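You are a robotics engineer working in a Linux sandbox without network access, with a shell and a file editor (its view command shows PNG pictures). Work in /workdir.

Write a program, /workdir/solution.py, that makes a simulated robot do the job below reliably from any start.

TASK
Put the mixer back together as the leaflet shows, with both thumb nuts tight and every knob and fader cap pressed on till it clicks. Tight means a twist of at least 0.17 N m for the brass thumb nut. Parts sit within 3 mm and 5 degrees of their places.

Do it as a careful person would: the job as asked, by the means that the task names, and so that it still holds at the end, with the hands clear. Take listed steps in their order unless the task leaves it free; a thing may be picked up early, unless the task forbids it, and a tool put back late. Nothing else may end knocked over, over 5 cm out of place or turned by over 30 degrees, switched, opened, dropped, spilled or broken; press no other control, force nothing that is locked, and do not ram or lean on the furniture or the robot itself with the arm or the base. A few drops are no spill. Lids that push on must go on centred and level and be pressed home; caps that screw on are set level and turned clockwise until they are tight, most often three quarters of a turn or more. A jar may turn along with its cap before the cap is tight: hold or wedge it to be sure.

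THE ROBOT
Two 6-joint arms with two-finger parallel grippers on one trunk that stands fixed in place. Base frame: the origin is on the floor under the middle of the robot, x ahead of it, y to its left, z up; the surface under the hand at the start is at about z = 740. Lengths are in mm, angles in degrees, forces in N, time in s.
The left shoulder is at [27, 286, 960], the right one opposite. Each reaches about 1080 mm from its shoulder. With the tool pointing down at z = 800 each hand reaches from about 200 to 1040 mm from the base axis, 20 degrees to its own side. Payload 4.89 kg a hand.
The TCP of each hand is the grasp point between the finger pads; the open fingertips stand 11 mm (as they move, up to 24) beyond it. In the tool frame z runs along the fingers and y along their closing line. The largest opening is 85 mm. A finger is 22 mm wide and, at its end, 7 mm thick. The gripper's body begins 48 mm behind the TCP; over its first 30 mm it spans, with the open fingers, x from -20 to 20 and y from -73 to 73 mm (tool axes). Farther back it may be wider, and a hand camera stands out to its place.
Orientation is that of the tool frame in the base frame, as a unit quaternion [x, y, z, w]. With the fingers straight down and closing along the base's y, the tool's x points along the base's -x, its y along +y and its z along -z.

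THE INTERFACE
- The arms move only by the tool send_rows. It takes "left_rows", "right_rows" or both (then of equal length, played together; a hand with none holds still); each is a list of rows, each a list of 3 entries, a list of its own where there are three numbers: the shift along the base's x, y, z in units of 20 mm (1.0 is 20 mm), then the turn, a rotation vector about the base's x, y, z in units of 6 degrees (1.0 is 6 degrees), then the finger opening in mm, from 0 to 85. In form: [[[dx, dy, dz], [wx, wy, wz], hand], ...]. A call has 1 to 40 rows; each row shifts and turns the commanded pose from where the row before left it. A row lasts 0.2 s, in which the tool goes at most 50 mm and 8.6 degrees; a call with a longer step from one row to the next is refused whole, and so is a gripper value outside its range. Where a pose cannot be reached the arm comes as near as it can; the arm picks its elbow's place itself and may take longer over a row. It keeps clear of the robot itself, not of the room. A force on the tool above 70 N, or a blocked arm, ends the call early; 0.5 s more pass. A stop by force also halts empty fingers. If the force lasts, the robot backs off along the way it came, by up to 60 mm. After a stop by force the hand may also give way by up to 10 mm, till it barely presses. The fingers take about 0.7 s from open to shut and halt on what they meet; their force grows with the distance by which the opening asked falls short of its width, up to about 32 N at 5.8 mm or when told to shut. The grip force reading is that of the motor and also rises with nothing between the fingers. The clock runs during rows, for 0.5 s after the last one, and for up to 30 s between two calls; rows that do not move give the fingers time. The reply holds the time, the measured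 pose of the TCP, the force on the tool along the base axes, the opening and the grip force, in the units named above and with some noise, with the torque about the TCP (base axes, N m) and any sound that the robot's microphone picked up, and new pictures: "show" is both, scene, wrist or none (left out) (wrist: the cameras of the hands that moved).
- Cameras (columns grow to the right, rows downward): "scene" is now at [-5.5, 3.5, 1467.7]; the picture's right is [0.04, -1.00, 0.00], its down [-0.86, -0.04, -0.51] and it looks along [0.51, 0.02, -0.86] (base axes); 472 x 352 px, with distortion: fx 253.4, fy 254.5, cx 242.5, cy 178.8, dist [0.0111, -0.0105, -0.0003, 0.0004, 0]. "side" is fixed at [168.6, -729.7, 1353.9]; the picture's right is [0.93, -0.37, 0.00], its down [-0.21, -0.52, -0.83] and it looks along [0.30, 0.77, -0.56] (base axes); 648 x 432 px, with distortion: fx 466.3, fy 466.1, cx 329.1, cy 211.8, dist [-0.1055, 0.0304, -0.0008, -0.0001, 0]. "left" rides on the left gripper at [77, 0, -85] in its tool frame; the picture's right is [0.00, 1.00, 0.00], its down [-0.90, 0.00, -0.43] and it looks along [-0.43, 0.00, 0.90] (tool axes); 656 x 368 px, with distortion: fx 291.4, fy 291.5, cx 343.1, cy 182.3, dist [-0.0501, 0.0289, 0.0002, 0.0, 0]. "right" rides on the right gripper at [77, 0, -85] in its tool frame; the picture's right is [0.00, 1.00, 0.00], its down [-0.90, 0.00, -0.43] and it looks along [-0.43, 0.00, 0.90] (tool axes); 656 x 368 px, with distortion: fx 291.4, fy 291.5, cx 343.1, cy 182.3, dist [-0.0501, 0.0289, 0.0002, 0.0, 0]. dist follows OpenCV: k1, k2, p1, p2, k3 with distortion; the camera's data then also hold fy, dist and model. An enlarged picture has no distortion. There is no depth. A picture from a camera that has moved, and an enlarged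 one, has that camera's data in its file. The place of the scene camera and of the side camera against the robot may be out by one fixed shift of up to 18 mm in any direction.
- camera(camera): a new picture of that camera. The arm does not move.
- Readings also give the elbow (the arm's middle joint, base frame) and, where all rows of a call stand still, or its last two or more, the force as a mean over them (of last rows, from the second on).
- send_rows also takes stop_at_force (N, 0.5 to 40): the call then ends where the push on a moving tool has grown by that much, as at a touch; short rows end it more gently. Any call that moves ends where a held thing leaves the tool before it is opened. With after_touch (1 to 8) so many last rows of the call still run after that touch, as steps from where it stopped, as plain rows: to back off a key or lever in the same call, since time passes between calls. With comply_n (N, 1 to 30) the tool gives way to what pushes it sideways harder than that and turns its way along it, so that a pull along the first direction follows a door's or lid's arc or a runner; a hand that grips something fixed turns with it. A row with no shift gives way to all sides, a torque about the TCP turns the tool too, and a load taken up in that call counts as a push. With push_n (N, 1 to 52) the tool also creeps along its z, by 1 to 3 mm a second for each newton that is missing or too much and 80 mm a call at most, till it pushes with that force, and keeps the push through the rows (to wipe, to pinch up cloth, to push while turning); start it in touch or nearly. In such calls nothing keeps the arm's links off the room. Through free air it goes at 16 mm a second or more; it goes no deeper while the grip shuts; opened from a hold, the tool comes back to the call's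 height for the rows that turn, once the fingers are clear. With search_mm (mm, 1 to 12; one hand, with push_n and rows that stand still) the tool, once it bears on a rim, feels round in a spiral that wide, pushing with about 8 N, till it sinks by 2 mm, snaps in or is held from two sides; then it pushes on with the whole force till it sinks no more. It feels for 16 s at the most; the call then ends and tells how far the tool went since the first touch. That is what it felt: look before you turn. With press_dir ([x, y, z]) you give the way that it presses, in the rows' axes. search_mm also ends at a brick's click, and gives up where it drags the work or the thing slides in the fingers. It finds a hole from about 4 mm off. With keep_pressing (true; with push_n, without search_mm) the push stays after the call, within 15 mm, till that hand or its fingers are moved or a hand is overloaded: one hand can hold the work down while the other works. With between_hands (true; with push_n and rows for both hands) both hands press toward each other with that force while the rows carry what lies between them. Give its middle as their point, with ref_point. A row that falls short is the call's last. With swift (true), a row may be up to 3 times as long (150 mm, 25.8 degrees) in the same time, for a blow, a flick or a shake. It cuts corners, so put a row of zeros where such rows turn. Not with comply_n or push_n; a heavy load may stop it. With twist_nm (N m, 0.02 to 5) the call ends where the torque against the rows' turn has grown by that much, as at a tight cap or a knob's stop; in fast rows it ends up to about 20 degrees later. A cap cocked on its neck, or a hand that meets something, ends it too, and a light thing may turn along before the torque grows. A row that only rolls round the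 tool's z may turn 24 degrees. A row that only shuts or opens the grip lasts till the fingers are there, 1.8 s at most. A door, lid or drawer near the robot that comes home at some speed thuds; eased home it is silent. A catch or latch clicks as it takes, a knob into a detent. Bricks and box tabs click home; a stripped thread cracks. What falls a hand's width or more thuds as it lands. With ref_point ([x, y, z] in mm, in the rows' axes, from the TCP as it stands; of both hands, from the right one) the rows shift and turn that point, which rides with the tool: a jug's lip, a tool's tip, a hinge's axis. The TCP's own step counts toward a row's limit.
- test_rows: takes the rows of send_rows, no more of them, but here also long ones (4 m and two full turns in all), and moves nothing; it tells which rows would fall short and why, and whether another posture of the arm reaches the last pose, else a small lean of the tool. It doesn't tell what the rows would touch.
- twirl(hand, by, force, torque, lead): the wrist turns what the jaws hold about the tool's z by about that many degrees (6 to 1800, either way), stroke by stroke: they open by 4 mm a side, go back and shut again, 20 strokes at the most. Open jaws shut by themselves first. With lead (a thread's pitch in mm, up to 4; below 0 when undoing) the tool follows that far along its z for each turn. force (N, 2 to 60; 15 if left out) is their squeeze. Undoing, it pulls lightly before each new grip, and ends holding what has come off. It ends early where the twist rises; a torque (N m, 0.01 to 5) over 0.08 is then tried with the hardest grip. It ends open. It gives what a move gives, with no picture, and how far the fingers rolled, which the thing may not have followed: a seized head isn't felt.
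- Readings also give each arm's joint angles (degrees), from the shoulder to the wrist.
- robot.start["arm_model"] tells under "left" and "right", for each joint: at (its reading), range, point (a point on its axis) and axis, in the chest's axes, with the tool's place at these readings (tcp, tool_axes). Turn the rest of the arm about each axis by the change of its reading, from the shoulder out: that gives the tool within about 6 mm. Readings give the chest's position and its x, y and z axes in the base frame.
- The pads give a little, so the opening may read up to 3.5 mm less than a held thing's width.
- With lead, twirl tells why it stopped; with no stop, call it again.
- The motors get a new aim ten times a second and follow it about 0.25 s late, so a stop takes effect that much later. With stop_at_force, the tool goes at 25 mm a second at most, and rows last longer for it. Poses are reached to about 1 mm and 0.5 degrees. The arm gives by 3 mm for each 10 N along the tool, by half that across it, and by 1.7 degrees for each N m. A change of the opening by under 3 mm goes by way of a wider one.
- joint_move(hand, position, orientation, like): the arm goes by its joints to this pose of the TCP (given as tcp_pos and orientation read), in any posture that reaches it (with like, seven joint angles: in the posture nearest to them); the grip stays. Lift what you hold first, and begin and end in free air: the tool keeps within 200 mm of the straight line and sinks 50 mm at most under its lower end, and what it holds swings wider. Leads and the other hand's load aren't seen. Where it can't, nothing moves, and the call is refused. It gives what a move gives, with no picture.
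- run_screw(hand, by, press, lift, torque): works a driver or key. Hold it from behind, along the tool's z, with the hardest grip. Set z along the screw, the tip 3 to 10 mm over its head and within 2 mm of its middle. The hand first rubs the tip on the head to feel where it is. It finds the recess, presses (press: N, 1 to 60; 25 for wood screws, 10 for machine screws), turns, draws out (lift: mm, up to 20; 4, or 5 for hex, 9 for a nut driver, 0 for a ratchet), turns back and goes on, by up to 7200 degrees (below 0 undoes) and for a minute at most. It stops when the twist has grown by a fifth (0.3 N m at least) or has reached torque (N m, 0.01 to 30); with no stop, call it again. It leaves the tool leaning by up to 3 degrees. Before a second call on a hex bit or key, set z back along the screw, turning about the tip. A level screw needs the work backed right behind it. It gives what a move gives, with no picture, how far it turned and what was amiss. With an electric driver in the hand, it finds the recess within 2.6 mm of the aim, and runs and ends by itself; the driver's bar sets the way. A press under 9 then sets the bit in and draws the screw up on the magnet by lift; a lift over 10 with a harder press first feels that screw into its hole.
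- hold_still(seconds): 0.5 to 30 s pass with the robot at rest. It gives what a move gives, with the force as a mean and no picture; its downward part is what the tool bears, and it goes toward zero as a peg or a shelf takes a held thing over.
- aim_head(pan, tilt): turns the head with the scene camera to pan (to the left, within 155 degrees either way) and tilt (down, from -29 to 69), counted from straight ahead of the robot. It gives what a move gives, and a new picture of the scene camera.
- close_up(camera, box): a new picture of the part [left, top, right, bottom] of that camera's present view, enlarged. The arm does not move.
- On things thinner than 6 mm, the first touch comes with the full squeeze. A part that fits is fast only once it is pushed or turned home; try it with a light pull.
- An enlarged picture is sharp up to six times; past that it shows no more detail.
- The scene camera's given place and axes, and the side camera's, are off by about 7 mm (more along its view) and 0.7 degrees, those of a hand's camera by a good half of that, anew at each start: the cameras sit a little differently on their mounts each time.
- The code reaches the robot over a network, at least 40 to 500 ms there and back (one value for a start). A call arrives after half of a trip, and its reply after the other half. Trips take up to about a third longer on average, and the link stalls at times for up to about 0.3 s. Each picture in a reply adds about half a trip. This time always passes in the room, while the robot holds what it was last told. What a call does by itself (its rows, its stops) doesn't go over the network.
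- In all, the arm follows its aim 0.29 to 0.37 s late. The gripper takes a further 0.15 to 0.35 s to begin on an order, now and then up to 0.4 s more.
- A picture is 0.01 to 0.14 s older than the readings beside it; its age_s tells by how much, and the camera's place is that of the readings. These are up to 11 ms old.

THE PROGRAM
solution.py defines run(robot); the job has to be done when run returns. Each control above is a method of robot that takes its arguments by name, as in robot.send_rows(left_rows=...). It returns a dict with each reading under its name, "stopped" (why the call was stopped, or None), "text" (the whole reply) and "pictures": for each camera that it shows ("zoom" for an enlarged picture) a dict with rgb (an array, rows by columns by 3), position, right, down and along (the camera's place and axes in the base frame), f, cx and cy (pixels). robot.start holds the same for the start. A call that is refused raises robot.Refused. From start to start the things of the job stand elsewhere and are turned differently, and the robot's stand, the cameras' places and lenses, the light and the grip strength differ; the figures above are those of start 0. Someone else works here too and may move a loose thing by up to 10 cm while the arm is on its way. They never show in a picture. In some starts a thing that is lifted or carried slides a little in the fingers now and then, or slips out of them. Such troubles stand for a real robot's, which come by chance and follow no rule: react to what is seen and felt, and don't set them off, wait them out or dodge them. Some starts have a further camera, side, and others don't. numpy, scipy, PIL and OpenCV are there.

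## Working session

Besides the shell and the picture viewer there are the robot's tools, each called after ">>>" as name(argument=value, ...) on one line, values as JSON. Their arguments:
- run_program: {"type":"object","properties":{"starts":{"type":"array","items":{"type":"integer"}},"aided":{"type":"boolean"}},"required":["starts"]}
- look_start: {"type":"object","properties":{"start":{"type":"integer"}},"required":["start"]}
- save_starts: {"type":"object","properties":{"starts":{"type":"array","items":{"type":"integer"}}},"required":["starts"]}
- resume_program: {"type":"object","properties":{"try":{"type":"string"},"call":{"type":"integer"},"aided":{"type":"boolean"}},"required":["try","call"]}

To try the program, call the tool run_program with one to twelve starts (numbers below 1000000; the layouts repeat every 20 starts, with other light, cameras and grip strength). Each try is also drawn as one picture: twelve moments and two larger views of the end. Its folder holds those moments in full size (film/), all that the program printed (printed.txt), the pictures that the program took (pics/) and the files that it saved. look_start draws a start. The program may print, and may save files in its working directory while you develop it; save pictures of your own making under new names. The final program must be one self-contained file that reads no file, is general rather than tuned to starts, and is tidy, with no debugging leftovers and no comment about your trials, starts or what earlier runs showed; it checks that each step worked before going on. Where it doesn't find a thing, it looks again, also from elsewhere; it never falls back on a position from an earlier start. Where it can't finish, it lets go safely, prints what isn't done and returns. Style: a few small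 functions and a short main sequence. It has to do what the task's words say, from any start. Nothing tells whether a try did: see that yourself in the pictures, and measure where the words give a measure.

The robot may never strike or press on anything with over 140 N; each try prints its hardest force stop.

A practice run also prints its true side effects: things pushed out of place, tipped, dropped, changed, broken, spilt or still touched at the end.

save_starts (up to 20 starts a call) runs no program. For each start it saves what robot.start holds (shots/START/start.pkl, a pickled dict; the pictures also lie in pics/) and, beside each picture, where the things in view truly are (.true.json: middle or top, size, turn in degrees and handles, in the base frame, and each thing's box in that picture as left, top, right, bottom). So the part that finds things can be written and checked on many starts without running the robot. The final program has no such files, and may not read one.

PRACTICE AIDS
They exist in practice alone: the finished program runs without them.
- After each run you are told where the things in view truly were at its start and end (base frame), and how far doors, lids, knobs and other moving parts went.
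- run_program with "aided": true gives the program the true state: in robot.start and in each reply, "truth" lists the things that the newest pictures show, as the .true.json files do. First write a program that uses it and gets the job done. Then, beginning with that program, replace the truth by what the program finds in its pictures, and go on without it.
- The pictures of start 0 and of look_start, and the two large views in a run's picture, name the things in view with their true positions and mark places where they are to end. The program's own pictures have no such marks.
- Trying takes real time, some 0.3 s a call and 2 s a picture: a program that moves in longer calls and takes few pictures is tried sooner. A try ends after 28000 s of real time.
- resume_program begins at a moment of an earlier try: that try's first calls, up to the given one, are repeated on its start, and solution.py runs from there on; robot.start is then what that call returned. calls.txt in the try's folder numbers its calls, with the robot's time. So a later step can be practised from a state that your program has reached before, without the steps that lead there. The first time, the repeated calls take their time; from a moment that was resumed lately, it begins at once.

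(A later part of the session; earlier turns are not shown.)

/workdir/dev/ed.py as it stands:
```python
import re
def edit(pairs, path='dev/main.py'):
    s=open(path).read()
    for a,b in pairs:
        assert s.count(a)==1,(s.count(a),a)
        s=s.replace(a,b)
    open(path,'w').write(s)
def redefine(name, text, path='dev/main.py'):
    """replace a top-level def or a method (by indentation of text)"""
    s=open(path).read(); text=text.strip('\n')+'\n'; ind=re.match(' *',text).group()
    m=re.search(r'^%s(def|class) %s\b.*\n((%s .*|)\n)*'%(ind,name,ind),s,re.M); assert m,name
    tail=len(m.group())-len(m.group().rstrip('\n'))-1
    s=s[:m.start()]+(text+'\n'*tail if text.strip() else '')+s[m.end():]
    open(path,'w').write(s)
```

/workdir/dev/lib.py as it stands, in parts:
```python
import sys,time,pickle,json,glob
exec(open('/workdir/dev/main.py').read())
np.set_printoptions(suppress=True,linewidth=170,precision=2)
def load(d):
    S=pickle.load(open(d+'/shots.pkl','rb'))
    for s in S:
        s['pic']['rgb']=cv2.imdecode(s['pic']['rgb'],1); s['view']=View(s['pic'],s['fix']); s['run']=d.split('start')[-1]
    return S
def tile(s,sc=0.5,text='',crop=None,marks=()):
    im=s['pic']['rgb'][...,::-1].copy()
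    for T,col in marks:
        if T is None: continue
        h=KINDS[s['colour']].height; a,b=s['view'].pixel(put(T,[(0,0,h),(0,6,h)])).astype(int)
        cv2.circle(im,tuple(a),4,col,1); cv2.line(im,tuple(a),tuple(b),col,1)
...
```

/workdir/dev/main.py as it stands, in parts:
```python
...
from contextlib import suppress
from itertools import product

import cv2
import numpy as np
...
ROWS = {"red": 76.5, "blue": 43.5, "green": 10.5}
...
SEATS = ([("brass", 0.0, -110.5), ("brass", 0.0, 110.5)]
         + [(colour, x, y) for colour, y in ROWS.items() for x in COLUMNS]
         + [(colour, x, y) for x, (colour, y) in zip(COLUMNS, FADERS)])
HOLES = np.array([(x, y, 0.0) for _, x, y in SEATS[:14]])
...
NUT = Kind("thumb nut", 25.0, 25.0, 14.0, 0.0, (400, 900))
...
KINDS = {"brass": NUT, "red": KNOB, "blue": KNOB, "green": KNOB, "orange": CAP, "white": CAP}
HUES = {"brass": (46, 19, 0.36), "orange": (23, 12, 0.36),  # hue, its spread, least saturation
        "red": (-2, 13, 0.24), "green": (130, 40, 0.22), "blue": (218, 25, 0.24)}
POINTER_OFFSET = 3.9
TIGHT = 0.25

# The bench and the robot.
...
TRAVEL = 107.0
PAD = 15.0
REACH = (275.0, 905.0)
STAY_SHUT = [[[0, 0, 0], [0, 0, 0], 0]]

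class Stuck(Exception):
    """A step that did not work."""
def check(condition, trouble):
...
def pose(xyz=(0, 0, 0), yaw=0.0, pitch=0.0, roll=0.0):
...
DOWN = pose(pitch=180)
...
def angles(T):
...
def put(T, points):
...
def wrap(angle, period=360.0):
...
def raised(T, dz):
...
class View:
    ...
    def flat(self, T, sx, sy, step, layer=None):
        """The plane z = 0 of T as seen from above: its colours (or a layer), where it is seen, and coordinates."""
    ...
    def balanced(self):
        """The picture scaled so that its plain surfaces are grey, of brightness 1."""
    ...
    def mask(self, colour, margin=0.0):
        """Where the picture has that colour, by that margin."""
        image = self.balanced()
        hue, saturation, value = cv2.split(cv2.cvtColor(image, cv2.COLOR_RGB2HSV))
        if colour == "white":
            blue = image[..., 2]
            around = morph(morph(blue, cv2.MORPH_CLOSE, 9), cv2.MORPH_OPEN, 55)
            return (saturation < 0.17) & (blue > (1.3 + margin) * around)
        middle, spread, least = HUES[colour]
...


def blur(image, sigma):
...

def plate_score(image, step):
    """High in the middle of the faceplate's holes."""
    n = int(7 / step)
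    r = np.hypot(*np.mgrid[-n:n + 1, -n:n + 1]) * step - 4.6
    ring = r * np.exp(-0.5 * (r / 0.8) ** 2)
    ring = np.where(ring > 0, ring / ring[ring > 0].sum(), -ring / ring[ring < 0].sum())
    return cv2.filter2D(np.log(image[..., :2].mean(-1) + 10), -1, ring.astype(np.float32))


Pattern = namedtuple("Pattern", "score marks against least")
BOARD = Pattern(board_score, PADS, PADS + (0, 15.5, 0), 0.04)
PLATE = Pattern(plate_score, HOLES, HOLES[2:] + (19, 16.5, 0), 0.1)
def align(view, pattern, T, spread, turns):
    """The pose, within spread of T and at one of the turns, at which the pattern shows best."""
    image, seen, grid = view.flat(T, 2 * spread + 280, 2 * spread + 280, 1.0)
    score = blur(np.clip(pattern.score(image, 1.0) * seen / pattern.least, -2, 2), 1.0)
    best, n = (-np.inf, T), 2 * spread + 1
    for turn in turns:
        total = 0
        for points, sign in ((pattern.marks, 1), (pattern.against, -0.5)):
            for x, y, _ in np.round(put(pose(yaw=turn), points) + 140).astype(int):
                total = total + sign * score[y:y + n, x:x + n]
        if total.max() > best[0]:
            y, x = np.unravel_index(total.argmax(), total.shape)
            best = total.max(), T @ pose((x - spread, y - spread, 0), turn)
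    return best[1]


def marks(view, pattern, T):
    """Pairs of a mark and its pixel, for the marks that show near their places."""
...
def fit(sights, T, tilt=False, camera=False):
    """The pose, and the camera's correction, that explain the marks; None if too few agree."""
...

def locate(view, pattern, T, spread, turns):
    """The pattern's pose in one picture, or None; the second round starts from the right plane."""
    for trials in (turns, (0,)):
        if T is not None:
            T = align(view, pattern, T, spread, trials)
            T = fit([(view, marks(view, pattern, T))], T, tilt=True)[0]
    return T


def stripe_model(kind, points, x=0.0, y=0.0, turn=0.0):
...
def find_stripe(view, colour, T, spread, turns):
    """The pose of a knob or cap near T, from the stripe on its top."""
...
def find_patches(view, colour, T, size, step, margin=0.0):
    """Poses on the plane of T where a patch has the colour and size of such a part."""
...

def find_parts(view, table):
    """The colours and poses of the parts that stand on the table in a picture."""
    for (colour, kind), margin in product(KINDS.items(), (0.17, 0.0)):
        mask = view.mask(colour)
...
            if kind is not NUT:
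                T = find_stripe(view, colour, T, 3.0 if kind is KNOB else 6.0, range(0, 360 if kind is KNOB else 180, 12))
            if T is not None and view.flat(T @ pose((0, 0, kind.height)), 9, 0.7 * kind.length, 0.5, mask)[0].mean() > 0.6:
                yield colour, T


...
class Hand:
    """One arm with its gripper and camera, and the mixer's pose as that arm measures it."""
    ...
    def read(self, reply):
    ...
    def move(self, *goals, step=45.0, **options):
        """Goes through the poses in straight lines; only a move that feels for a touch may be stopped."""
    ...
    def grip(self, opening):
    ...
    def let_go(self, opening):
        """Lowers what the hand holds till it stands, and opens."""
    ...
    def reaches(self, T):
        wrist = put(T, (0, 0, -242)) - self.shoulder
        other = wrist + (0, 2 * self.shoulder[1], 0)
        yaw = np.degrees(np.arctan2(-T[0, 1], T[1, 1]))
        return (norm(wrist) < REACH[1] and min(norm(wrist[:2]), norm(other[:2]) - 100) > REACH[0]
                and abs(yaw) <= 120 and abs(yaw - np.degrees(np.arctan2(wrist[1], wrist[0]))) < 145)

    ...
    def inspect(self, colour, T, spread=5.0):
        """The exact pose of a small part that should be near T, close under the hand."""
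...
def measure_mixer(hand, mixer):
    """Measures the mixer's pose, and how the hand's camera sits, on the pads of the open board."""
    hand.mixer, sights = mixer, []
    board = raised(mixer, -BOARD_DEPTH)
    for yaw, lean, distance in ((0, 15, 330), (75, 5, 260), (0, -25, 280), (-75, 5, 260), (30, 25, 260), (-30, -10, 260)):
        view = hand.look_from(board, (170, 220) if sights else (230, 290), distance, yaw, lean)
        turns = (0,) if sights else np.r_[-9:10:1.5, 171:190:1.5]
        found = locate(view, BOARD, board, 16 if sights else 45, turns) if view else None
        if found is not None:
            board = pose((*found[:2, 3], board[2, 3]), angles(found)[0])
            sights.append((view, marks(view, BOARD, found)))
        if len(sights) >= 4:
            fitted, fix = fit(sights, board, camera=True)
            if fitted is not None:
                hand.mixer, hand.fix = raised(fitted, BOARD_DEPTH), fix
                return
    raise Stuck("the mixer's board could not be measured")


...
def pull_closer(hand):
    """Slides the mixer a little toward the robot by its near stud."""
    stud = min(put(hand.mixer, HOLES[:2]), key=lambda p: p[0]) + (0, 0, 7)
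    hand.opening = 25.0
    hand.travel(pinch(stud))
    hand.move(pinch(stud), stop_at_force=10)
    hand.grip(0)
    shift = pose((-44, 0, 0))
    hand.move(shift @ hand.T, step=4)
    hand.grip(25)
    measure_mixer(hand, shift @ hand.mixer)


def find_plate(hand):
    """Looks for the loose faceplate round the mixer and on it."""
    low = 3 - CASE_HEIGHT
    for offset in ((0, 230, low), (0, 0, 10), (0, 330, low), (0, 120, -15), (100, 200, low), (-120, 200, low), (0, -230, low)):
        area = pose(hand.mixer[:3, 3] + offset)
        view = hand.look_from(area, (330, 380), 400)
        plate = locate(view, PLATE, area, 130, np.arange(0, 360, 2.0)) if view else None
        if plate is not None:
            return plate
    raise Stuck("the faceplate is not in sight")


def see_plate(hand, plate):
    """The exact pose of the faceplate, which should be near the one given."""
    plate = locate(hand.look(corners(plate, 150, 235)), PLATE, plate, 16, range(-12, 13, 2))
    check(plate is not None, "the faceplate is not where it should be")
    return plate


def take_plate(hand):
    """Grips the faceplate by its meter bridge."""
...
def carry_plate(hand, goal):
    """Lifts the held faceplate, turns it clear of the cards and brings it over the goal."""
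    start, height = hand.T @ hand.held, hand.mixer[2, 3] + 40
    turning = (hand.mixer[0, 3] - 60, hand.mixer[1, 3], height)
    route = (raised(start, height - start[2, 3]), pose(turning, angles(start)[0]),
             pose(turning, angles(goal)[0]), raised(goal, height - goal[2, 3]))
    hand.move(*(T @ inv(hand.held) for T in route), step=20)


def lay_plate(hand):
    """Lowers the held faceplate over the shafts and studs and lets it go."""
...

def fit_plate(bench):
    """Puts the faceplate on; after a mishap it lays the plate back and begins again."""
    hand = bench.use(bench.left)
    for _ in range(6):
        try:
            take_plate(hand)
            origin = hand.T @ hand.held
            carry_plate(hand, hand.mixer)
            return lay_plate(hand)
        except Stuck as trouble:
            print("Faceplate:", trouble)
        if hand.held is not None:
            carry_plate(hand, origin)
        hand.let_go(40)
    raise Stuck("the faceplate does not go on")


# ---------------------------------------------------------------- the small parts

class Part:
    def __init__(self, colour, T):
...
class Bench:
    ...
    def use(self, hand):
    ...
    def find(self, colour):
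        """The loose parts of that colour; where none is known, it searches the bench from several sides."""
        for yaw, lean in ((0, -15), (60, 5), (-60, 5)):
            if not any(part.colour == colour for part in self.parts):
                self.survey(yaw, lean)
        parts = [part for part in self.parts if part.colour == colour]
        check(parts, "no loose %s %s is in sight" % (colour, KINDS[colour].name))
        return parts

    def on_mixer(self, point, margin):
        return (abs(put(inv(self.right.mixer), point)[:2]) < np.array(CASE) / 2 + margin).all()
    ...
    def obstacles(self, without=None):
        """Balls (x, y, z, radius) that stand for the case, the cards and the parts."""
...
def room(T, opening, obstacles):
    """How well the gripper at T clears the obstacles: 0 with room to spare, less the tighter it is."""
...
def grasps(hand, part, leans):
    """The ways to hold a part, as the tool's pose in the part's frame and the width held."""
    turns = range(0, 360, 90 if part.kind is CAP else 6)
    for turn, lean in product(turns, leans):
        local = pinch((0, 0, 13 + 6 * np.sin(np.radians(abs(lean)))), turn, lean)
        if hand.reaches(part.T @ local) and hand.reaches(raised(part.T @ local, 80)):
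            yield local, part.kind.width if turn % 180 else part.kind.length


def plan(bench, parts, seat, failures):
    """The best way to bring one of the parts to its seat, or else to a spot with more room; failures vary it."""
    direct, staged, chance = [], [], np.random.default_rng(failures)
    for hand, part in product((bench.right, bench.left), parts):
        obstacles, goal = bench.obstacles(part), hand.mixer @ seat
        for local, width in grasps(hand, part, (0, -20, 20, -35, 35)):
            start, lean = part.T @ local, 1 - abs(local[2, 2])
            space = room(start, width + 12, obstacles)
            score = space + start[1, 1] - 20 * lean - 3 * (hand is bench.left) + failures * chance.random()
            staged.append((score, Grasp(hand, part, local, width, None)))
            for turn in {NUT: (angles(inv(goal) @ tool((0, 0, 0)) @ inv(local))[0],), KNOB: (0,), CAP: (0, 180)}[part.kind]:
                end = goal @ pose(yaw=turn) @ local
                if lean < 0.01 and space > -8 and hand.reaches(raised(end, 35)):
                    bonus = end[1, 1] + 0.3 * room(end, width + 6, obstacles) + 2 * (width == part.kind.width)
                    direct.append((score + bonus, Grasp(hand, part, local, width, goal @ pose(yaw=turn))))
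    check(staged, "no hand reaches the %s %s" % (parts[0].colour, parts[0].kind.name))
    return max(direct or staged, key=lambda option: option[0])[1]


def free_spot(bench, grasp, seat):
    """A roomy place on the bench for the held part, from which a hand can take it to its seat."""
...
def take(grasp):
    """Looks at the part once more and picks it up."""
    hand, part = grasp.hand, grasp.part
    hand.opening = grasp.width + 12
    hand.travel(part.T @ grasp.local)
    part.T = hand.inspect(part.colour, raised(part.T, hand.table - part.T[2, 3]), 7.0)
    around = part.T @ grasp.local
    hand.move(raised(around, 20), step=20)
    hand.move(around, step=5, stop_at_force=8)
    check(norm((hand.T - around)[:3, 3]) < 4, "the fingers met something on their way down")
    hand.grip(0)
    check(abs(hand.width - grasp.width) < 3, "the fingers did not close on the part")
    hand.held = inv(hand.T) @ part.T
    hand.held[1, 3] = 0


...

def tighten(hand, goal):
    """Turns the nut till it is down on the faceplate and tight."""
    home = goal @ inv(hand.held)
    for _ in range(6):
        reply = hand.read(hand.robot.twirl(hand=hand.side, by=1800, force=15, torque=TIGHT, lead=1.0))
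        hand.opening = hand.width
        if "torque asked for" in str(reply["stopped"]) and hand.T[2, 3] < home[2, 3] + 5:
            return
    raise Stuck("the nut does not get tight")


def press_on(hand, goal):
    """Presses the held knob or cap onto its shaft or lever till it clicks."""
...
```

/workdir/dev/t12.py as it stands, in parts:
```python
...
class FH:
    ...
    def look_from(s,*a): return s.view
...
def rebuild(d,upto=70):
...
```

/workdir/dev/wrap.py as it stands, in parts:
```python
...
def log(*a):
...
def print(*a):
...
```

View /workdir/pics/a.png

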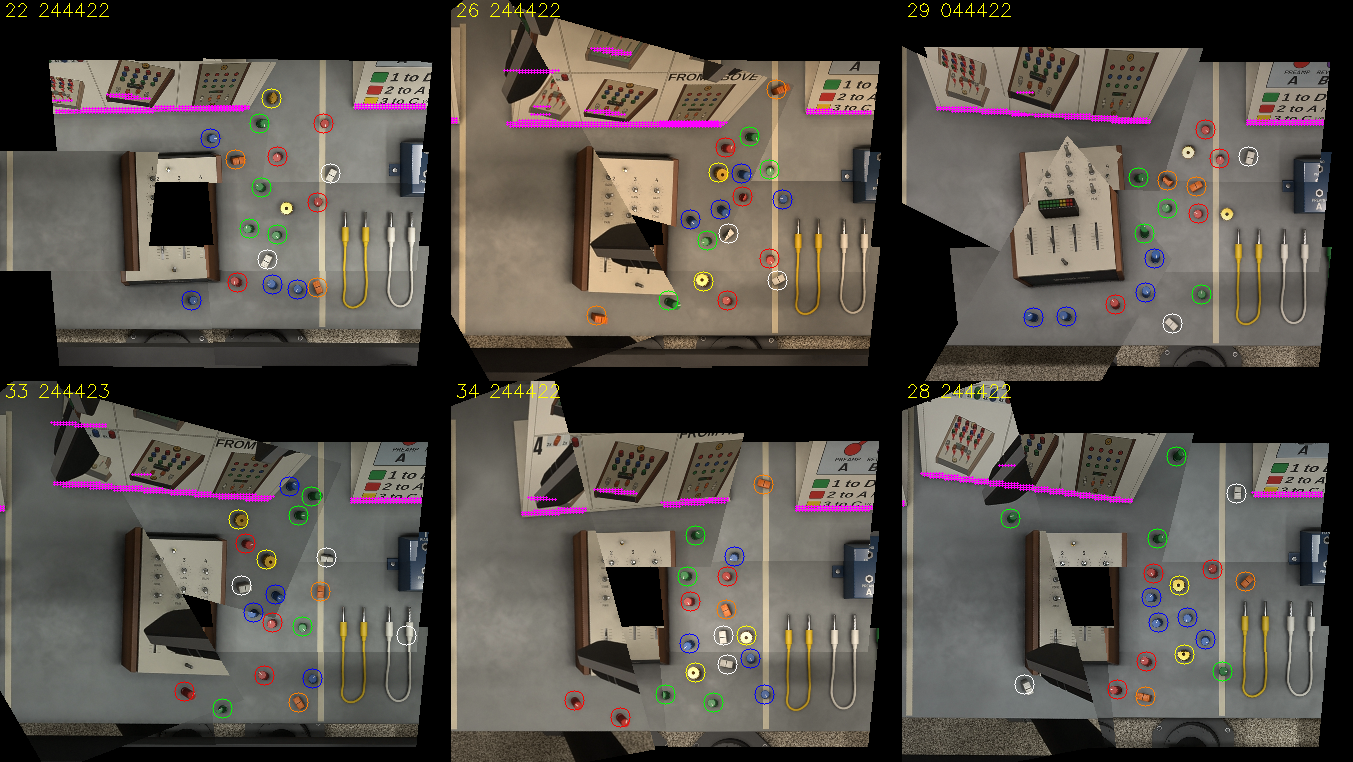

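View /workdir/runs/014_start26/film.png

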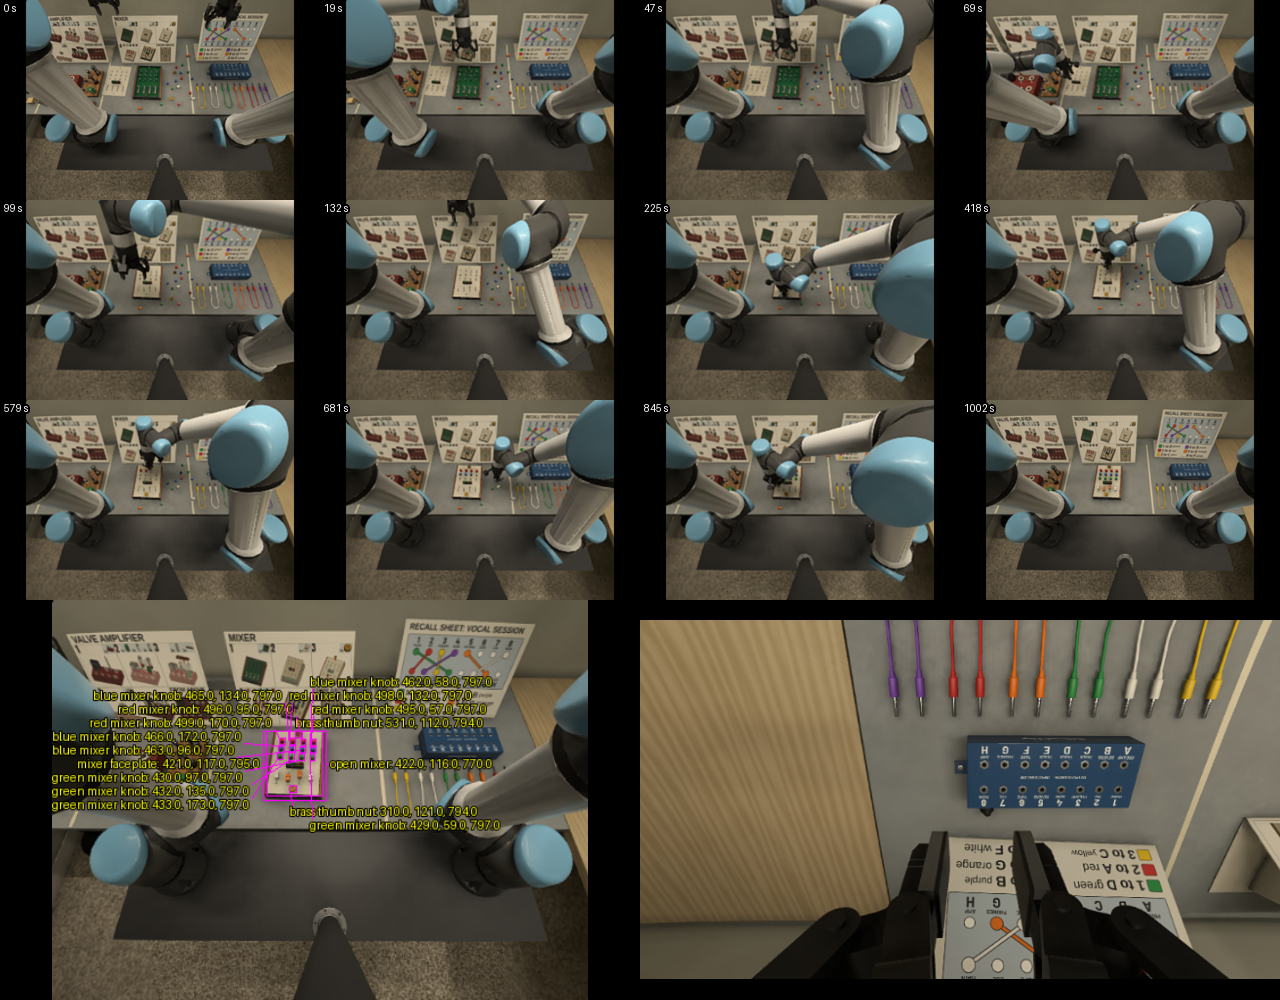

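```bash
cd /workdir; cat > dev/t13.py <<'E'
import sys; __name__='x'
exec(open('/workdir/dev/t12.py').read())
def hands(b,M):
    for side,y in (('left',420),('right',-420)):
        h=Hand.__new__(Hand); h.side=side; h.shoulder=np.array([60,y,960.]); h.mixer=M; setattr(b,side,h)
b,_=rebuild('runs/014_start26'); hands(b,b.right.mixer)
p=[p for p in b.parts if p.colour=='orange' and p.T[0,3]>650][0]; b.parts=[p]; ob=b.obstacles(p)
for h in (b.right,b.left):
  for local,w in grasps(h,p,(0,-20,20,-35,35)):
    T=p.T@local; print(h.side,angles(T@DOWN).round(),w,round(room(T,w+12,ob),1))
c=b.cards; print(c[(abs(c[:,1]+190)<130)][:,:2].round().astype(int).tolist())
E
python3 dev/t13.py | cut -c1-1500
```

```text
right [22. -0.  0.] 24.0 -11.7
right [22. 20.  0.] 24.0 -5.1
right [ 22. -20.   0.] 24.0 -11.7
right [22. 35.  0.] 24.0 0.0
right [ 22. -35.   0.] 24.0 -11.7
right [112.  -0.   0.] 13.0 -36.0
right [112.  20.   0.] 13.0 -10.0
right [112. -20.  -0.] 13.0 -33.8
right [112.  35.   0.] 13.0 -29.0
right [112. -35.   0.] 13.0 -47.5
right [-68.  -0.  -0.] 13.0 -18.1
right [-68.  20.   0.] 13.0 -31.8
right [-68. -20.   0.] 13.0 -31.0
right [-68.  35.  -0.] 13.0 -47.5
right [-68. -35.   0.] 13.0 -37.4
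left [22. -0.  0.] 24.0 -11.7
left [ 22. -20.   0.] 24.0 -11.7
left [ 22. -35.   0.] 24.0 -11.7
left [-68.  -0.  -0.] 13.0 -18.1
left [-68. -20.   0.] 13.0 -31.0
left [-68. -35.   0.] 13.0 -37.4
[[633, -316], [637, -316], [633, -310], [637, -310], [633, -304], [637, -304], [641, -304], [633, -298], [637, -298], [641, -298], [633, -292], [637, -292], [641, -292], [633, -286], [637, -286], [641, -286], [633, -280], [637, -280], [641, -280], [633, -274], [637, -274], [641, -274], [633, -268], [637, -268], [641, -268], [633, -262], [637, -262], [641, -262], [633, -256], [637, -256], [641, -256], [609, -76], [613, -76], [617, -76], [609, -70], [613, -70], [617, -70], [609, -64], [613, -64], [617, -64], [616, -92], [612, -86], [616, -86], [608, -80], [612, -80], [616, -80], [608, -74], [612, -74], [616, -74], [608, -68], [612, -68], [616, -68], [608, -62], [612, -62], [616, -62]]
```

```bash
cd /workdir; awk '$1>=29 && $1<=66' runs/014_start30/log.txt | cut -c1-170; awk '$1<=51' runs/014_start23/log.txt | cut -c1-200; awk '$1>=269 && $1<=284' runs/014_start35/log.txt | cut -c1-220; grep -h "lay_plate" runs/014*/log.txt | cut -c1-110
```

```text
  29   53.4 measure_mixer None right [522.7 100.3 786.4][-91.1   0.   -0. ] fix [-0.9 -2.   5.2][-0.2 -0.1  0.1]
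  34   65.1 find_plate [545.  324.3 743.5][-78.7  -0.5  -0.2] 
  36   70.1 see_plate [545.1 324.  742.7][-78.5  -0.2   0.1] 
  38   73.5     ['take_plate', 'move'] {'stop_at_force': 10} [521.1, 319.5, 768.7] F [0.4, -0.3, 1.0] w 40.1  
  41   80.1 see_plate [524.2 101.  824.5][-91.1   0.   -0.4] 
  43   83.5     ['lay_plate', 'move'] {'stop_at_force': 5} [500.1, 100.4, 816.3] F [-0.5, 1.1, -3.5] w 15.9 stopped in row 7 (left hand): the force on the tool changed by
  44   84.9     ['lay_plate', 'move'] {'stop_at_force': 10} [500.2, 100.2, 816.1] F [0.4, 1.1, -2.8] w 15.9 stopped in row 2 (left hand): the force on the tool changed by
  44   84.9 PRINT Faceplate: the faceplate rests on the shafts
  46   96.4     ['let_go', 'move'] {'stop_at_force': 4} [519.9, 318.2, 768.7] F [-0.1, -0.6, -2.6] w 15.9 stopped in row 30 (left hand): the force on the tool changed by 
  50  102.1 find_plate [543.3 323.5 744.1][-78.3  -0.3  -0.3] 
  52  106.5 see_plate [543.7 323.5 742.6][-78.2  -0.3   0.1] 
  54  109.8     ['take_plate', 'move'] {'stop_at_force': 10} [519.6, 319.0, 767.6] F [0.3, 0.6, 0.0] w 39.9  
  57  116.4 see_plate [526.2  99.8 827. ][-90.9   0.4  -0. ] 
  61  121.7     ['lay_plate', 'move'] {'stop_at_force': 5} [499.6, 101.0, 811.7] F [-0.1, 1.0, -0.5] w 15.8  
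  64  124.1 see_plate [523.4 100.3 787.1][-91.   -0.1  -0.3] 
  64  124.1 fit_plate None 
   3    5.6 spot_mixer [839.1  94.1 787. ][88.4  0.   0. ] 
  15   26.5 measure_mixer None left [830.5 118.4 785.7][-92.1  -0.   -0. ] fix [-3.1  3.3  1.4][-0.4 -0.1  0.2]
  17   33.5     ['pull_closer', 'move'] {'stop_at_force': 10} [719.0, 121.4, 807.9] F [0.8, -0.2, 0.5] w 25.0  
  32   57.8 measure_mixer None left [793.  120.3 786.5][-92.2   0.    0. ] fix [-3.3  2.8  0.8][-0.3 -0.1 -0. ]
  46   83.5 measure_mixer None right [793.9 119.1 787. ][-91.9  -0.    0. ] fix [ 4.1  0.6 -1.1][ 0.2 -0.3 -0.7]
  51   95.2 find_plate [790.8 356.7 742.2][-91.4   0.1  -0.2] 
 270  827.1     ['press_on', 'move'] {'stop_at_force': 10} [520.1, -23.5, 817.6] F [-2.3, 3.2, 7.5] w 17.6  {'heard': 'snap'}
 270  827.1 press_on None 
 273  829.2 measure [517.7 -21.5 786.8][-90.1   0.    0. ] blue off [ 0.2 -0.1 -0. ][-0.5  0.   0. ]
 273  829.2 confirm None 
 273  829.2 fit_part None =========== blue [19.  43.5]
 273  829.2 plan Grasp right blue at [ 586.6 -308.1  739.8][85.6  0.   0. ] tool [85.6 -0.   0. ] w17 goal [518.1 -59.3 786.8][-89.5   0.    0. ] 
 275  833.9 measure [ 585.9 -308.1  739.8][85.2  0.   0. ] blue off [-0.   0.6  0. ][-0.5  0.   0. ]
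 277  837.1     ['take', 'move'] {'stop_at_force': 8} [583.1, -307.7, 765.0] F [-0.2, 1.1, -0.9] w 28.6  
 277  837.1 PRINT The blue knob: the fingers met something on their way down
 281  842.7 scan (array([ 583.1, -307.7]),) 9 br0 re0 bl1 gr4 or2 wh2 744
 281  842.7 plan Grasp right blue at [ 586.9 -308.2  739.8][86.1  0.   0. ] tool [74.1 -0.   0. ] w17 goal [518.1 -59.3 786.8][-89.5   0.    0. ] 
 283  850.1 measure [ 586.  -308.2  739.8][85.5  0.   0. ] blue off [-0.   0.8  0. ][-0.6  0.   0. ]
  43   86.0     ['lay_plate', 'move'] {'stop_at_force': 5} [384.2, 15.0, 811.9] F [-0.2, 0.5, -3.2] w 16.4  
  43   95.1     ['lay_plate', 'move'] {'stop_at_force': 5} [459.7, 135.9, 812.7] F [-0.4, 0.2, -0.4] w 15.9  
  44   83.3     ['lay_plate', 'move'] {'stop_at_force': 5} [397.7, 114.9, 816.1] F [-0.5, -0.5, -2.8] w 16.1 s
  45   84.4     ['lay_plate', 'move'] {'stop_at_force': 10} [396.4, 115.9, 812.3] F [0.3, -0.4, -3.0] w 16.1  
  44   85.7     ['lay_plate', 'move'] {'stop_at_force': 5} [449.9, 158.5, 811.5] F [-0.6, 0.3, -2.9] w 15.8 st
  44   82.3     ['lay_plate', 'move'] {'stop_at_force': 5} [449.2, 161.8, 811.5] F [2.4, 1.1, -1.4] w 15.9  
  43   84.7     ['lay_plate', 'move'] {'stop_at_force': 5} [467.3, 192.9, 812.1] F [-1.6, 0.1, -1.1] w 15.9  
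  43   83.5     ['lay_plate', 'move'] {'stop_at_force': 5} [500.1, 100.4, 816.3] F [-0.5, 1.1, -3.5] w 15.9 st
  44   84.9     ['lay_plate', 'move'] {'stop_at_force': 10} [500.2, 100.2, 816.1] F [0.4, 1.1, -2.8] w 15.9 st
  61  121.7     ['lay_plate', 'move'] {'stop_at_force': 5} [499.6, 101.0, 811.7] F [-0.1, 1.0, -0.5] w 15.8  
  44   97.2     ['lay_plate', 'move'] {'stop_at_force': 5} [400.6, 165.6, 812.8] F [-0.4, 0.7, -1.9] w 16.0 st
  47  111.0     ['lay_plate', 'move'] {'stop_at_force': 5} [411.4, 110.5, 814.2] F [-0.8, 0.4, -2.9] w 16.1 st
  45   89.8     ['lay_plate', 'move'] {'stop_at_force': 5} [526.8, 97.4, 812.8] F [0.2, -0.2, -3.0] w 15.9 sto
  44   83.3     ['lay_plate', 'move'] {'stop_at_force': 5} [450.8, -4.9, 812.3] F [-1.4, -1.1, -1.3] w 16.2  
```

```bash
cd /workdir; cat > dev/e2.py <<'E'
import sys; sys.path.insert(0,'dev')
from ed import *
redefine('tighten','''
def tighten(hand, goal):
    """Turns the nut down its thread till it is tight."""
    height, turned = (goal @ inv(hand.held))[2, 3] + 2.5, 0.0
    for _ in range(6):
        reply = hand.read(hand.robot.twirl(hand=hand.side, by=1800, force=15, torque=TIGHT, lead=1.0))
        hand.opening, turned = hand.width, turned + reply["fingers rolled"]
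        if "torque asked for" in str(reply["stopped"]):
            return check(turned > 0.6 * THREAD, "the nut jams on its thread")
        hand.move(raised(hand.T, height - hand.T[2, 3]), step=3, stop_at_force=5)
    raise Stuck("the nut does not get tight")
''')
redefine('plate_score','''
def plate_score(image, step):
    """High in the middle of the faceplate's holes."""
    n = int(7 / step)
    r = np.hypot(*np.mgrid[-n:n + 1, -n:n + 1]) * step - 4.6
    ring = r * np.exp(-0.5 * (r / 0.8) ** 2)
    ring = np.where(ring > 0, ring / ring[ring > 0].sum(), -ring / ring[ring < 0].sum())
    red, green, _ = cv2.split(cv2.blur(image, (3 * n, 3 * n)))
    return cv2.filter2D(np.log(image[..., :2].mean(-1) + 10), -1, ring.astype(np.float32)) * (red > 0.8 * green)
''')
redefine('locate','''
def locate(view, pattern, guesses, spread, turns):
    """The pattern's pose in one picture, or None; the later rounds start from the right plane."""
    T = max((align(view, pattern, T, spread, turns) for T in guesses), key=itemgetter(0))[1]
    for _ in range(3):
        if T is not None:
            T = fit([(view, marks(view, pattern, T))], T, tilt=True)[0]
    return T
''')
redefine('find_plate','''
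def find_plate(hand):
    """Looks for the loose faceplate round the mixer, on it, and leaning against it."""
    for offset in ((0, 230), (0, 60), (0, 330), (100, 200), (-120, 200), (-100, 0), (0, -200)):
        area = pose((*(hand.mixer[:2, 3] + offset), hand.table + 3))
        view = hand.look_from(area, (360, 400), 420)
        slopes = [pose((0, 0, height), 0, pitch, roll) for height in (20, 40, 60)
                  for pitch, roll in ((0, 0), (0, -14), (0, 14), (0, -26), (12, 0), (-12, 0))]
        for guesses in ([area], [area @ slope for slope in slopes]):
            plate = locate(view, PLATE, guesses, 130, np.arange(0, 360, 2.0)) if view else None
            if plate is not None:
                return plate
    raise Stuck("the faceplate is not in sight")
''')
redefine('find_parts','''
def is_part(view, colour, T):
    """Whether the top has the part's colour and, on a nut, its hole."""
    kind = KINDS[colour]
    top = T @ pose((0, 0, kind.height))
    if kind is not NUT:
        return view.flat(top, 9, 0.7 * kind.length, 0.5, view.mask(colour))[0].mean() > 0.6
    image, _, grid = view.flat(top, 24, 24, 0.5)
    shade, radius = blur(image.mean(-1), 2), norm(grid, axis=-1)
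    return shade[radius < 4].min() < 0.75 * np.percentile(shade[abs(radius - 7) < 1], 20)


def find_parts(view, table):
    """The colours and poses of the parts that stand on the table in a picture."""
    for (colour, kind), margin in product(KINDS.items(), (0.17, 0.0)):
        for T in find_patches(view, colour, table, 600, 0.75, margin):
            if kind is not NUT:
                T = find_stripe(view, colour, T, kind.length / 5, range(0, 360, 12))
            if T is not None and is_part(view, colour, T):
                yield colour, T
''')
redefine('fit_plate','''
def fit_plate(bench):
    """Puts the faceplate on; after a mishap it lays the plate back, measures anew and begins again."""
    hand, origin = bench.left, None
    for _ in range(6):
        try:
            take_plate(bench.use(hand))
            origin = hand.T @ hand.held if origin is None else origin
            carry_plate(hand, hand.mixer)
            return lay_plate(hand)
        except Stuck as trouble:
            print("The faceplate:", trouble)
        if hand.held is not None:
            carry_plate(hand, origin)
            hand.let_go(40)
            for other in (bench.right, hand):
                measure_mixer(bench.use(other), other.mixer)
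        hand.grip(40)
    raise Stuck("the faceplate does not go on")
''')
edit([("TIGHT = 0.25\n","TIGHT, THREAD = 0.25, 2170.0\n"),("from itertools import product\n","from itertools import product\nfrom operator import itemgetter\n"),
("""    return best[1]


def marks""","""    return best


def marks"""),
('"""The pose, within spread of T and at one of the turns, at which the pattern shows best."""','"""How well, and at which pose within spread of T and at one of the turns, the pattern shows best."""'),
("locate(view, BOARD, board, ","locate(view, BOARD, [board], "),("PLATE, plate, 16,","PLATE, [plate], 16,"),
("route = (raised(start, height - start[2, 3]), pose","route = (raised(start, max(45, height - start[2, 3])), pose"),
("""        middle, spread, least = HUES[colour]
        return (abs(wrap(hue - middle)) < spread) & (saturation > least + margin) & (value > 0.12 + min(margin, 0))
""","""        middle, spread, least = HUES[colour]
        glint = (value > 1.7) & (colour == "brass") & (margin > 0)
        return glint | (abs(wrap(hue - middle)) < spread) & (saturation > least + margin) & (value > 0.12 + min(margin, 0))
"""),
("""        if hand.reaches(part.T @ local) and hand.reaches(raised(part.T @ local, 80)):
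""","""        T = part.T @ local
        off_cards = put(T, WRIST)[0] < max(T[0, 3] + 5, hand.mixer[0, 3] + 350)
        if off_cards and hand.reaches(T) and hand.reaches(raised(T, 80)):
"""),("put(T, (0, 0, -242))","put(T, WRIST)"),("PAD = 15.0\n","PAD = 15.0\nWRIST = (0.0, 0.0, -242.0)\n"),
("""    hand.move(raised(around, 20), step=20)
    hand.move(around, step=5, stop_at_force=8)
    check(norm((hand.T - around)[:3, 3]) < 4, "the fingers met something on their way down")
""","""    for goal in (raised(around, 25), around):
        check(not hand.move(goal, step=5, stop_at_force=8)["stopped"], "the fingers met something on their way down")
"""),
("""        check(parts, "no loose %s %s is in sight" % (colour, KINDS[colour].name))
        return parts
""","""        check(parts, "no loose %s %s is in sight" % (colour, KINDS[colour].name))
        wanted = sum(seat[0] == colour for seat in SEATS) - sum(part.colour == colour for part in self.fitted)
        return sorted(parts, key=lambda part: abs(part.T[1, 3] - self.right.mixer[1, 3]))[:wanted]
"""),
("The loose parts of that colour; where none","The nearest loose parts of that colour; where none"),
("""        hand.grip(0)
        hand.move(hand.T @ pose(yaw=askew))
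""","""        hand.grip(0)
        hand.move(hand.T @ pose(yaw=angles(inv(goal) @ hand.inspect(grasp.part.colour, goal))[0]))
"""),
("key=lambda option: option[0])[1]\n\n\ndef free","key=itemgetter(0))[1]\n\n\ndef free"),("key=lambda option: option[0])\n","key=itemgetter(0))\n"),
])
E
python3 dev/e2.py; python3 dev/undef.py; python3 dev/t12.py runs/014_start{22,26,29,33,35,30}; cat > dev/t14.py <<'E'
exec(open('/workdir/dev/lib.py').read())
L=json.load(open('dev/layouts.json'))
for d in sys.argv[1:]:
  for s in load(d):
    v=s['view']; t=time.time()
    if 'find_plate' in s['tag']:
        u=v.T[:3,:3]@[(328-v.centre[0])/v.f,(v.size[1]/2-v.centre[1])/v.f,1]; area=pose(v.T[:3,3]+u*(743-v.T[2,3])/u[2])
        slopes = [pose((0, 0, height), 0, pitch, roll) for height in (20, 40, 60) for pitch, roll in ((0, 0), (0, -14), (0, 14), (0, -26), (12, 0), (-12, 0))]
        for g in ([area],[area@x for x in slopes]):
            P=locate(v,PLATE,g,130,np.arange(0,360,2.0))
            print(s['run'],s['n'],len(g),None if P is None else (P[:3,3].round(1),angles(P).round(1),len(marks(v,PLATE,P))),round(time.time()-t,1))
            if P is not None: break
        if s['n']>64: break
E
python3 dev/t14.py runs/014_start{23,22,30}
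```

```text
unused {'run', '_'}
long [149, 220, 474, 643, 644, 686, 705] 859
23 51 1 (array([790.8, 356.7, 742.1]), array([-91.4,   0. ,  -0.2]), 14) 0.5
23 61 1 None 0.2
23 61 18 (array([763.8, 257.5, 772.3]), array([-91.1, -20.8,   0.6]), 14) 3.2
23 64 1 (array([801.3, 200.9, 765.3]), array([ 4.7,  9.6, -5.3]), 10) 0.5
23 70 1 None 0.2
23 70 18 (array([850.6, 256. , 772.4]), array([88.8, 21.1, -0.4]), 12) 3.3
22 34 1 (array([402.6, 254.8, 743.9]), array([-94. ,  -0.1,  -0.4]), 14) 0.5
30 34 1 (array([545. , 324.3, 743.5]), array([-78.7,  -0.5,  -0.3]), 14) 0.5
30 50 1 (array([543.2, 323.5, 744.2]), array([-78.3,  -0.3,  -0.3]), 14) 0.5
```

View /workdir/pics/a.png

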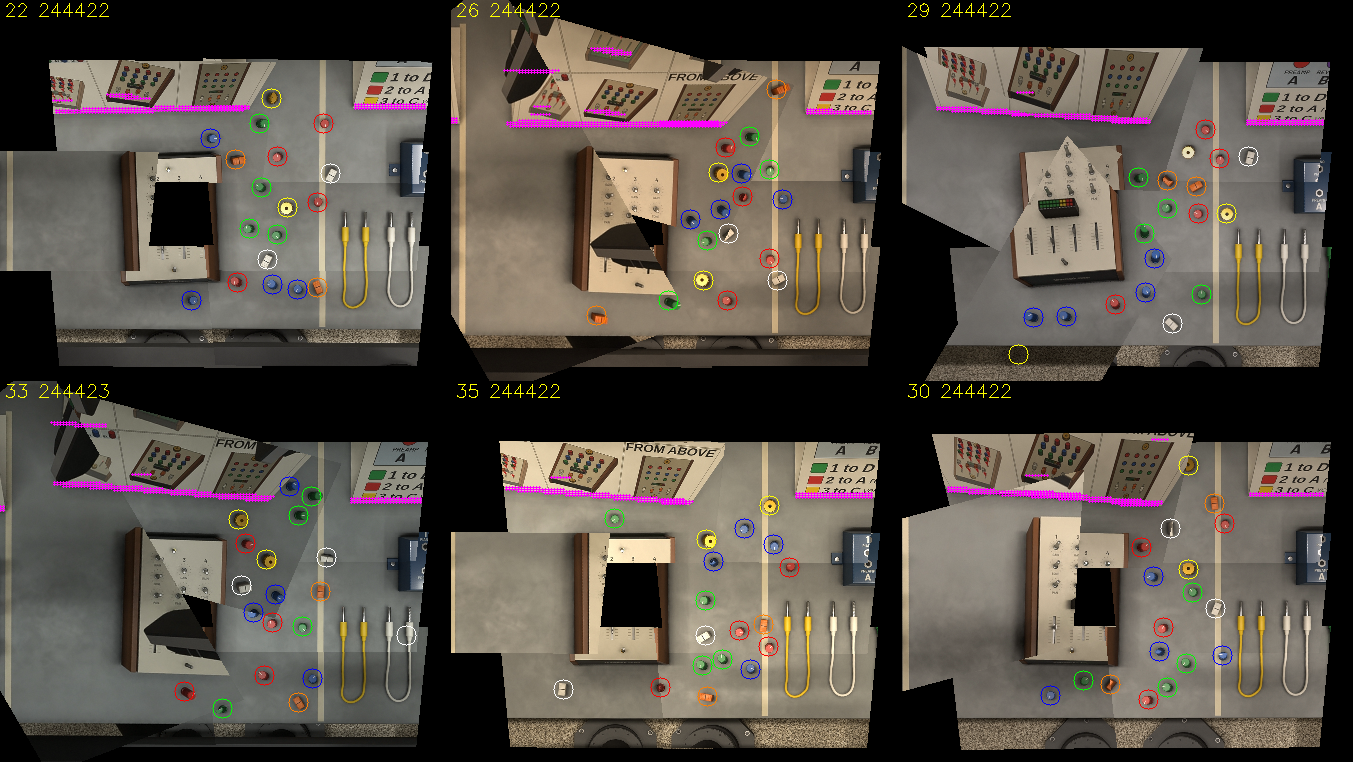

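```bash
cd /workdir; cat > dev/e2.py <<'E'
import sys; sys.path.insert(0,'dev')
from ed import *
redefine('locate','''
def locate(view, pattern, T, spread, turns):
    """The pattern's pose in one picture, or None; the later rounds start from the right plane."""
    T = align(view, pattern, T, spread, turns)
    for _ in range(3):
        if T is not None:
            T = fit([(view, marks(view, pattern, T))], T, tilt=True)[0]
    return T
''')
redefine('find_plate','''
def find_plate(hand):
    """Looks for the loose faceplate round the mixer, leaning against it and on it."""
    slopes = [(0, 0), *product((30, 15, 45, 60), (-18, 18, 0))]
    for offset in ((0, 230), (0, 60), (0, 330), (100, 200), (-120, 200), (-100, 0), (0, -200)):
        area = pose((*(hand.mixer[:2, 3] + offset), hand.table + 3))
        view = hand.look_from(area, (360, 400), 420)
        for height, slope in slopes if view else ():
            T = locate(view, PLATE, area @ pose((0, 0, height), roll=slope), 130, np.arange(0, 360, 2.0))
            for plate in () if T is None else (T, T @ pose((0, 2 * ROWS["blue"], 0), 180)):
                if len(marks(view, PLATE, plate)) == len(HOLES):
                    return plate
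    raise Stuck("the faceplate is not in sight")
''')
edit([("""    return best


def marks""","""    return best[1]


def marks"""),
('"""How well, and at which pose within spread of T and at one of the turns, the pattern shows best."""','"""The pose, within spread of T and at one of the turns, at which the pattern shows best."""'),
("locate(view, BOARD, [board], ","locate(view, BOARD, board, "),("PLATE, [plate], 16,","PLATE, plate, 16,")])
E
python3 dev/e2.py; cat > dev/t14.py <<'E'
exec(open('/workdir/dev/lib.py').read())
class H:
    def look_from(s,area,*a):
        if s.used: return None
        s.used=1; return s.v
for d in sys.argv[1:]:
  for s in load(d):
    v=s['view']; t=time.time()
    if 'find_plate' in s['tag'] and s['n']<80:
        u=v.T[:3,:3]@[(328-v.centre[0])/v.f,(v.size[1]/2-v.centre[1])/v.f,1]; c=v.T[:3,3]+u*(743-v.T[2,3])/u[2]
        h=H(); h.used=0; h.v=v; h.mixer=pose(c-(0,230,0)); h.table=740
        try: P=find_plate(h); print(s['run'],s['n'],P[:3,3].round(1),angles(P).round(1),round(time.time()-t,1))
        except Stuck: print(s['run'],s['n'],'none',round(time.time()-t,1))
E
python3 dev/t14.py runs/014_* runs/011_*; cat > dev/t15.py <<'E'
exec(open('/workdir/dev/lib.py').read())
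L=json.load(open('dev/layouts.json')); out=[]
for d in sys.argv[1:]:
  S=[s for s in load(d) if 'scan' in s['tag']][:6]
  for s in S:
    v=s['view']; hsv=cv2.cvtColor(v.balanced().astype(np.float32),cv2.COLOR_RGB2HSV)
    for t in L[str(int(s['run'])%20)]:
        if 'nut' in t['name']:
            T=pose((*t['centre'][:2],740)); im,seen,g=v.flat(T@pose((0,0,14)),30,30,0.5,hsv)
            if seen.all():
                r=norm(g,axis=-1); m=np.median(im[abs(r-7)<1],axis=0)
                f=[P for c,P in find_parts(v,T) if c=='brass'] 
                ok=any(norm((P-T)[:2,3])<8 for P in f)
                if not ok or m[2]>1.2: print(s['run'],s['n'],t['centre'][:2],'hsv',m,'found' if ok else 'MISSED')
E
python3 dev/t15.py runs/014_start{22,25,26,27,28,29,30,32,33,34,35} runs/011_*
```

```text
22 34 [402.6 254.8 743.9] [-94.   -0.1  -0.4] 0.5
23 51 [790.8 356.7 742.1] [-91.4   0.   -0.2] 0.5
23 61 [763.8 257.5 772.2] [-91.1 -20.9   0.6] 1.7
23 64 none 4.1
23 70 [763.8 257.8 771.2] [-91.6 -22.    0.7] 1.8
23 73 none 3.5
23 79 [763.5 257.6 771.8] [-91.1 -21.    0.4] 1.9
25 34 [460.3 353.9 744.1] [-94.5  -0.6  -0.5] 0.5
26 34 [449.9 351.9 743.8] [-94.1   0.1  -0.3] 0.5
27 34 none 4.8
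28 34 [468.9 372.  742.5] [-90.7   0.   -0.4] 0.5
29 34 [477.2 429.7 742.5] [-93.4  -0.   -0.3] 0.5
30 34 [545.  324.3 743.5] [-78.7  -0.5  -0.3] 0.5
30 50 [543.2 323.5 744.2] [-78.3  -0.3  -0.3] 0.5
32 34 [387.2 393.3 742.7] [-98.6   0.6  -0.3] 0.5
33 34 [412.8 334.2 743.3] [82.   0.1  0.7] 0.5
34 34 [502.7 337.  742.5] [82.2 -0.2  0.6] 0.5
35 34 [417.4 234.7 742.8] [-97.6  -0.3  -0.3] 0.5
0 34 [448.2 266.9 744. ] [-84.6  -0.3  -0.5] 0.5
0 44 [450.5 267.4 743.5] [-84.4  -0.3  -0.5] 0.5
1 34 [437.9 386.4 743.3] [-89.   -0.5  -0.4] 0.5
11 34 none 4.0
4 34 [413.  331.8 742.6] [94.8  0.1  0.6] 0.5
22 57 [431.0, -220.0] hsv [60.48  0.34  2.05] found
22 60 [651.0, -190.0] hsv [41.43  0.76  1.23] found
25 60 [699.0, -116.0] hsv [41.72  0.75  1.66] found
25 60 [699.0, -52.0] hsv [41.75  0.75  1.6 ] found
26 53 [299.0, -48.0] hsv [48.55  0.7   2.05] found
26 56 [299.0, -48.0] hsv [73.11  0.41  2.33] found
26 59 [515.0, -77.0] hsv [41.77  0.77  1.46] found
26 65 [515.0, -77.0] hsv [42.75  0.74  1.64] found
27 55 [376.0, -55.0] hsv [50.72  0.54  2.17] found
27 58 [481.0, -85.0] hsv [183.94   0.06   2.09] MISSED
28 55 [365.0, -65.0] hsv [46.81  0.6   2.28] found
28 58 [504.0, -55.0] hsv [49.31  0.54  2.31] found
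29 57 [503.0, -112.0] hsv [53.11  0.48  2.08] MISSED
29 60 [628.0, -37.0] hsv [55.87  0.14  1.97] MISSED
30 75 [587.0, -133.0] hsv [42.44  0.74  1.85] found
32 58 [477.0, 26.0] hsv [41.98  0.73  1.98] found
32 61 [662.0, -116.0] hsv [40.24  0.76  1.24] found
33 61 [518.0, -82.0] hsv [41.46  0.74  1.65] found
33 64 [598.0, -26.0] hsv [45.    0.64  2.3 ] found
33 67 [598.0, -26.0] hsv [40.87  0.76  1.38] found
33 67 [518.0, -82.0] hsv [41.37  0.74  1.71] found
34 53 [407.0, -50.0] hsv [53.05  0.57  2.17] found
34 56 [407.0, -50.0] hsv [68.43  0.23  2.35] found
34 59 [481.0, -152.0] hsv [76.68  0.1   2.06] MISSED
35 61 [597.0, -175.0] hsv [219.63   0.14   1.98] found
35 61 [664.0, -300.0] hsv [49.06  0.71  1.7 ] found
0 72 [561.0, -244.0] hsv [289.82   0.04   1.94] MISSED
1 55 [386.0, -29.0] hsv [43.54  0.74  2.05] found
11 58 [396.0, -135.0] hsv [51.83  0.6   2.14] found
4 59 [412.0, -109.0] hsv [81.83  0.02  2.15] MISSED
4 62 [547.0, -121.0] hsv [230.78   0.02   1.97] MISSED
4 65 [547.0, -121.0] hsv [43.39  0.71  1.71] found
```

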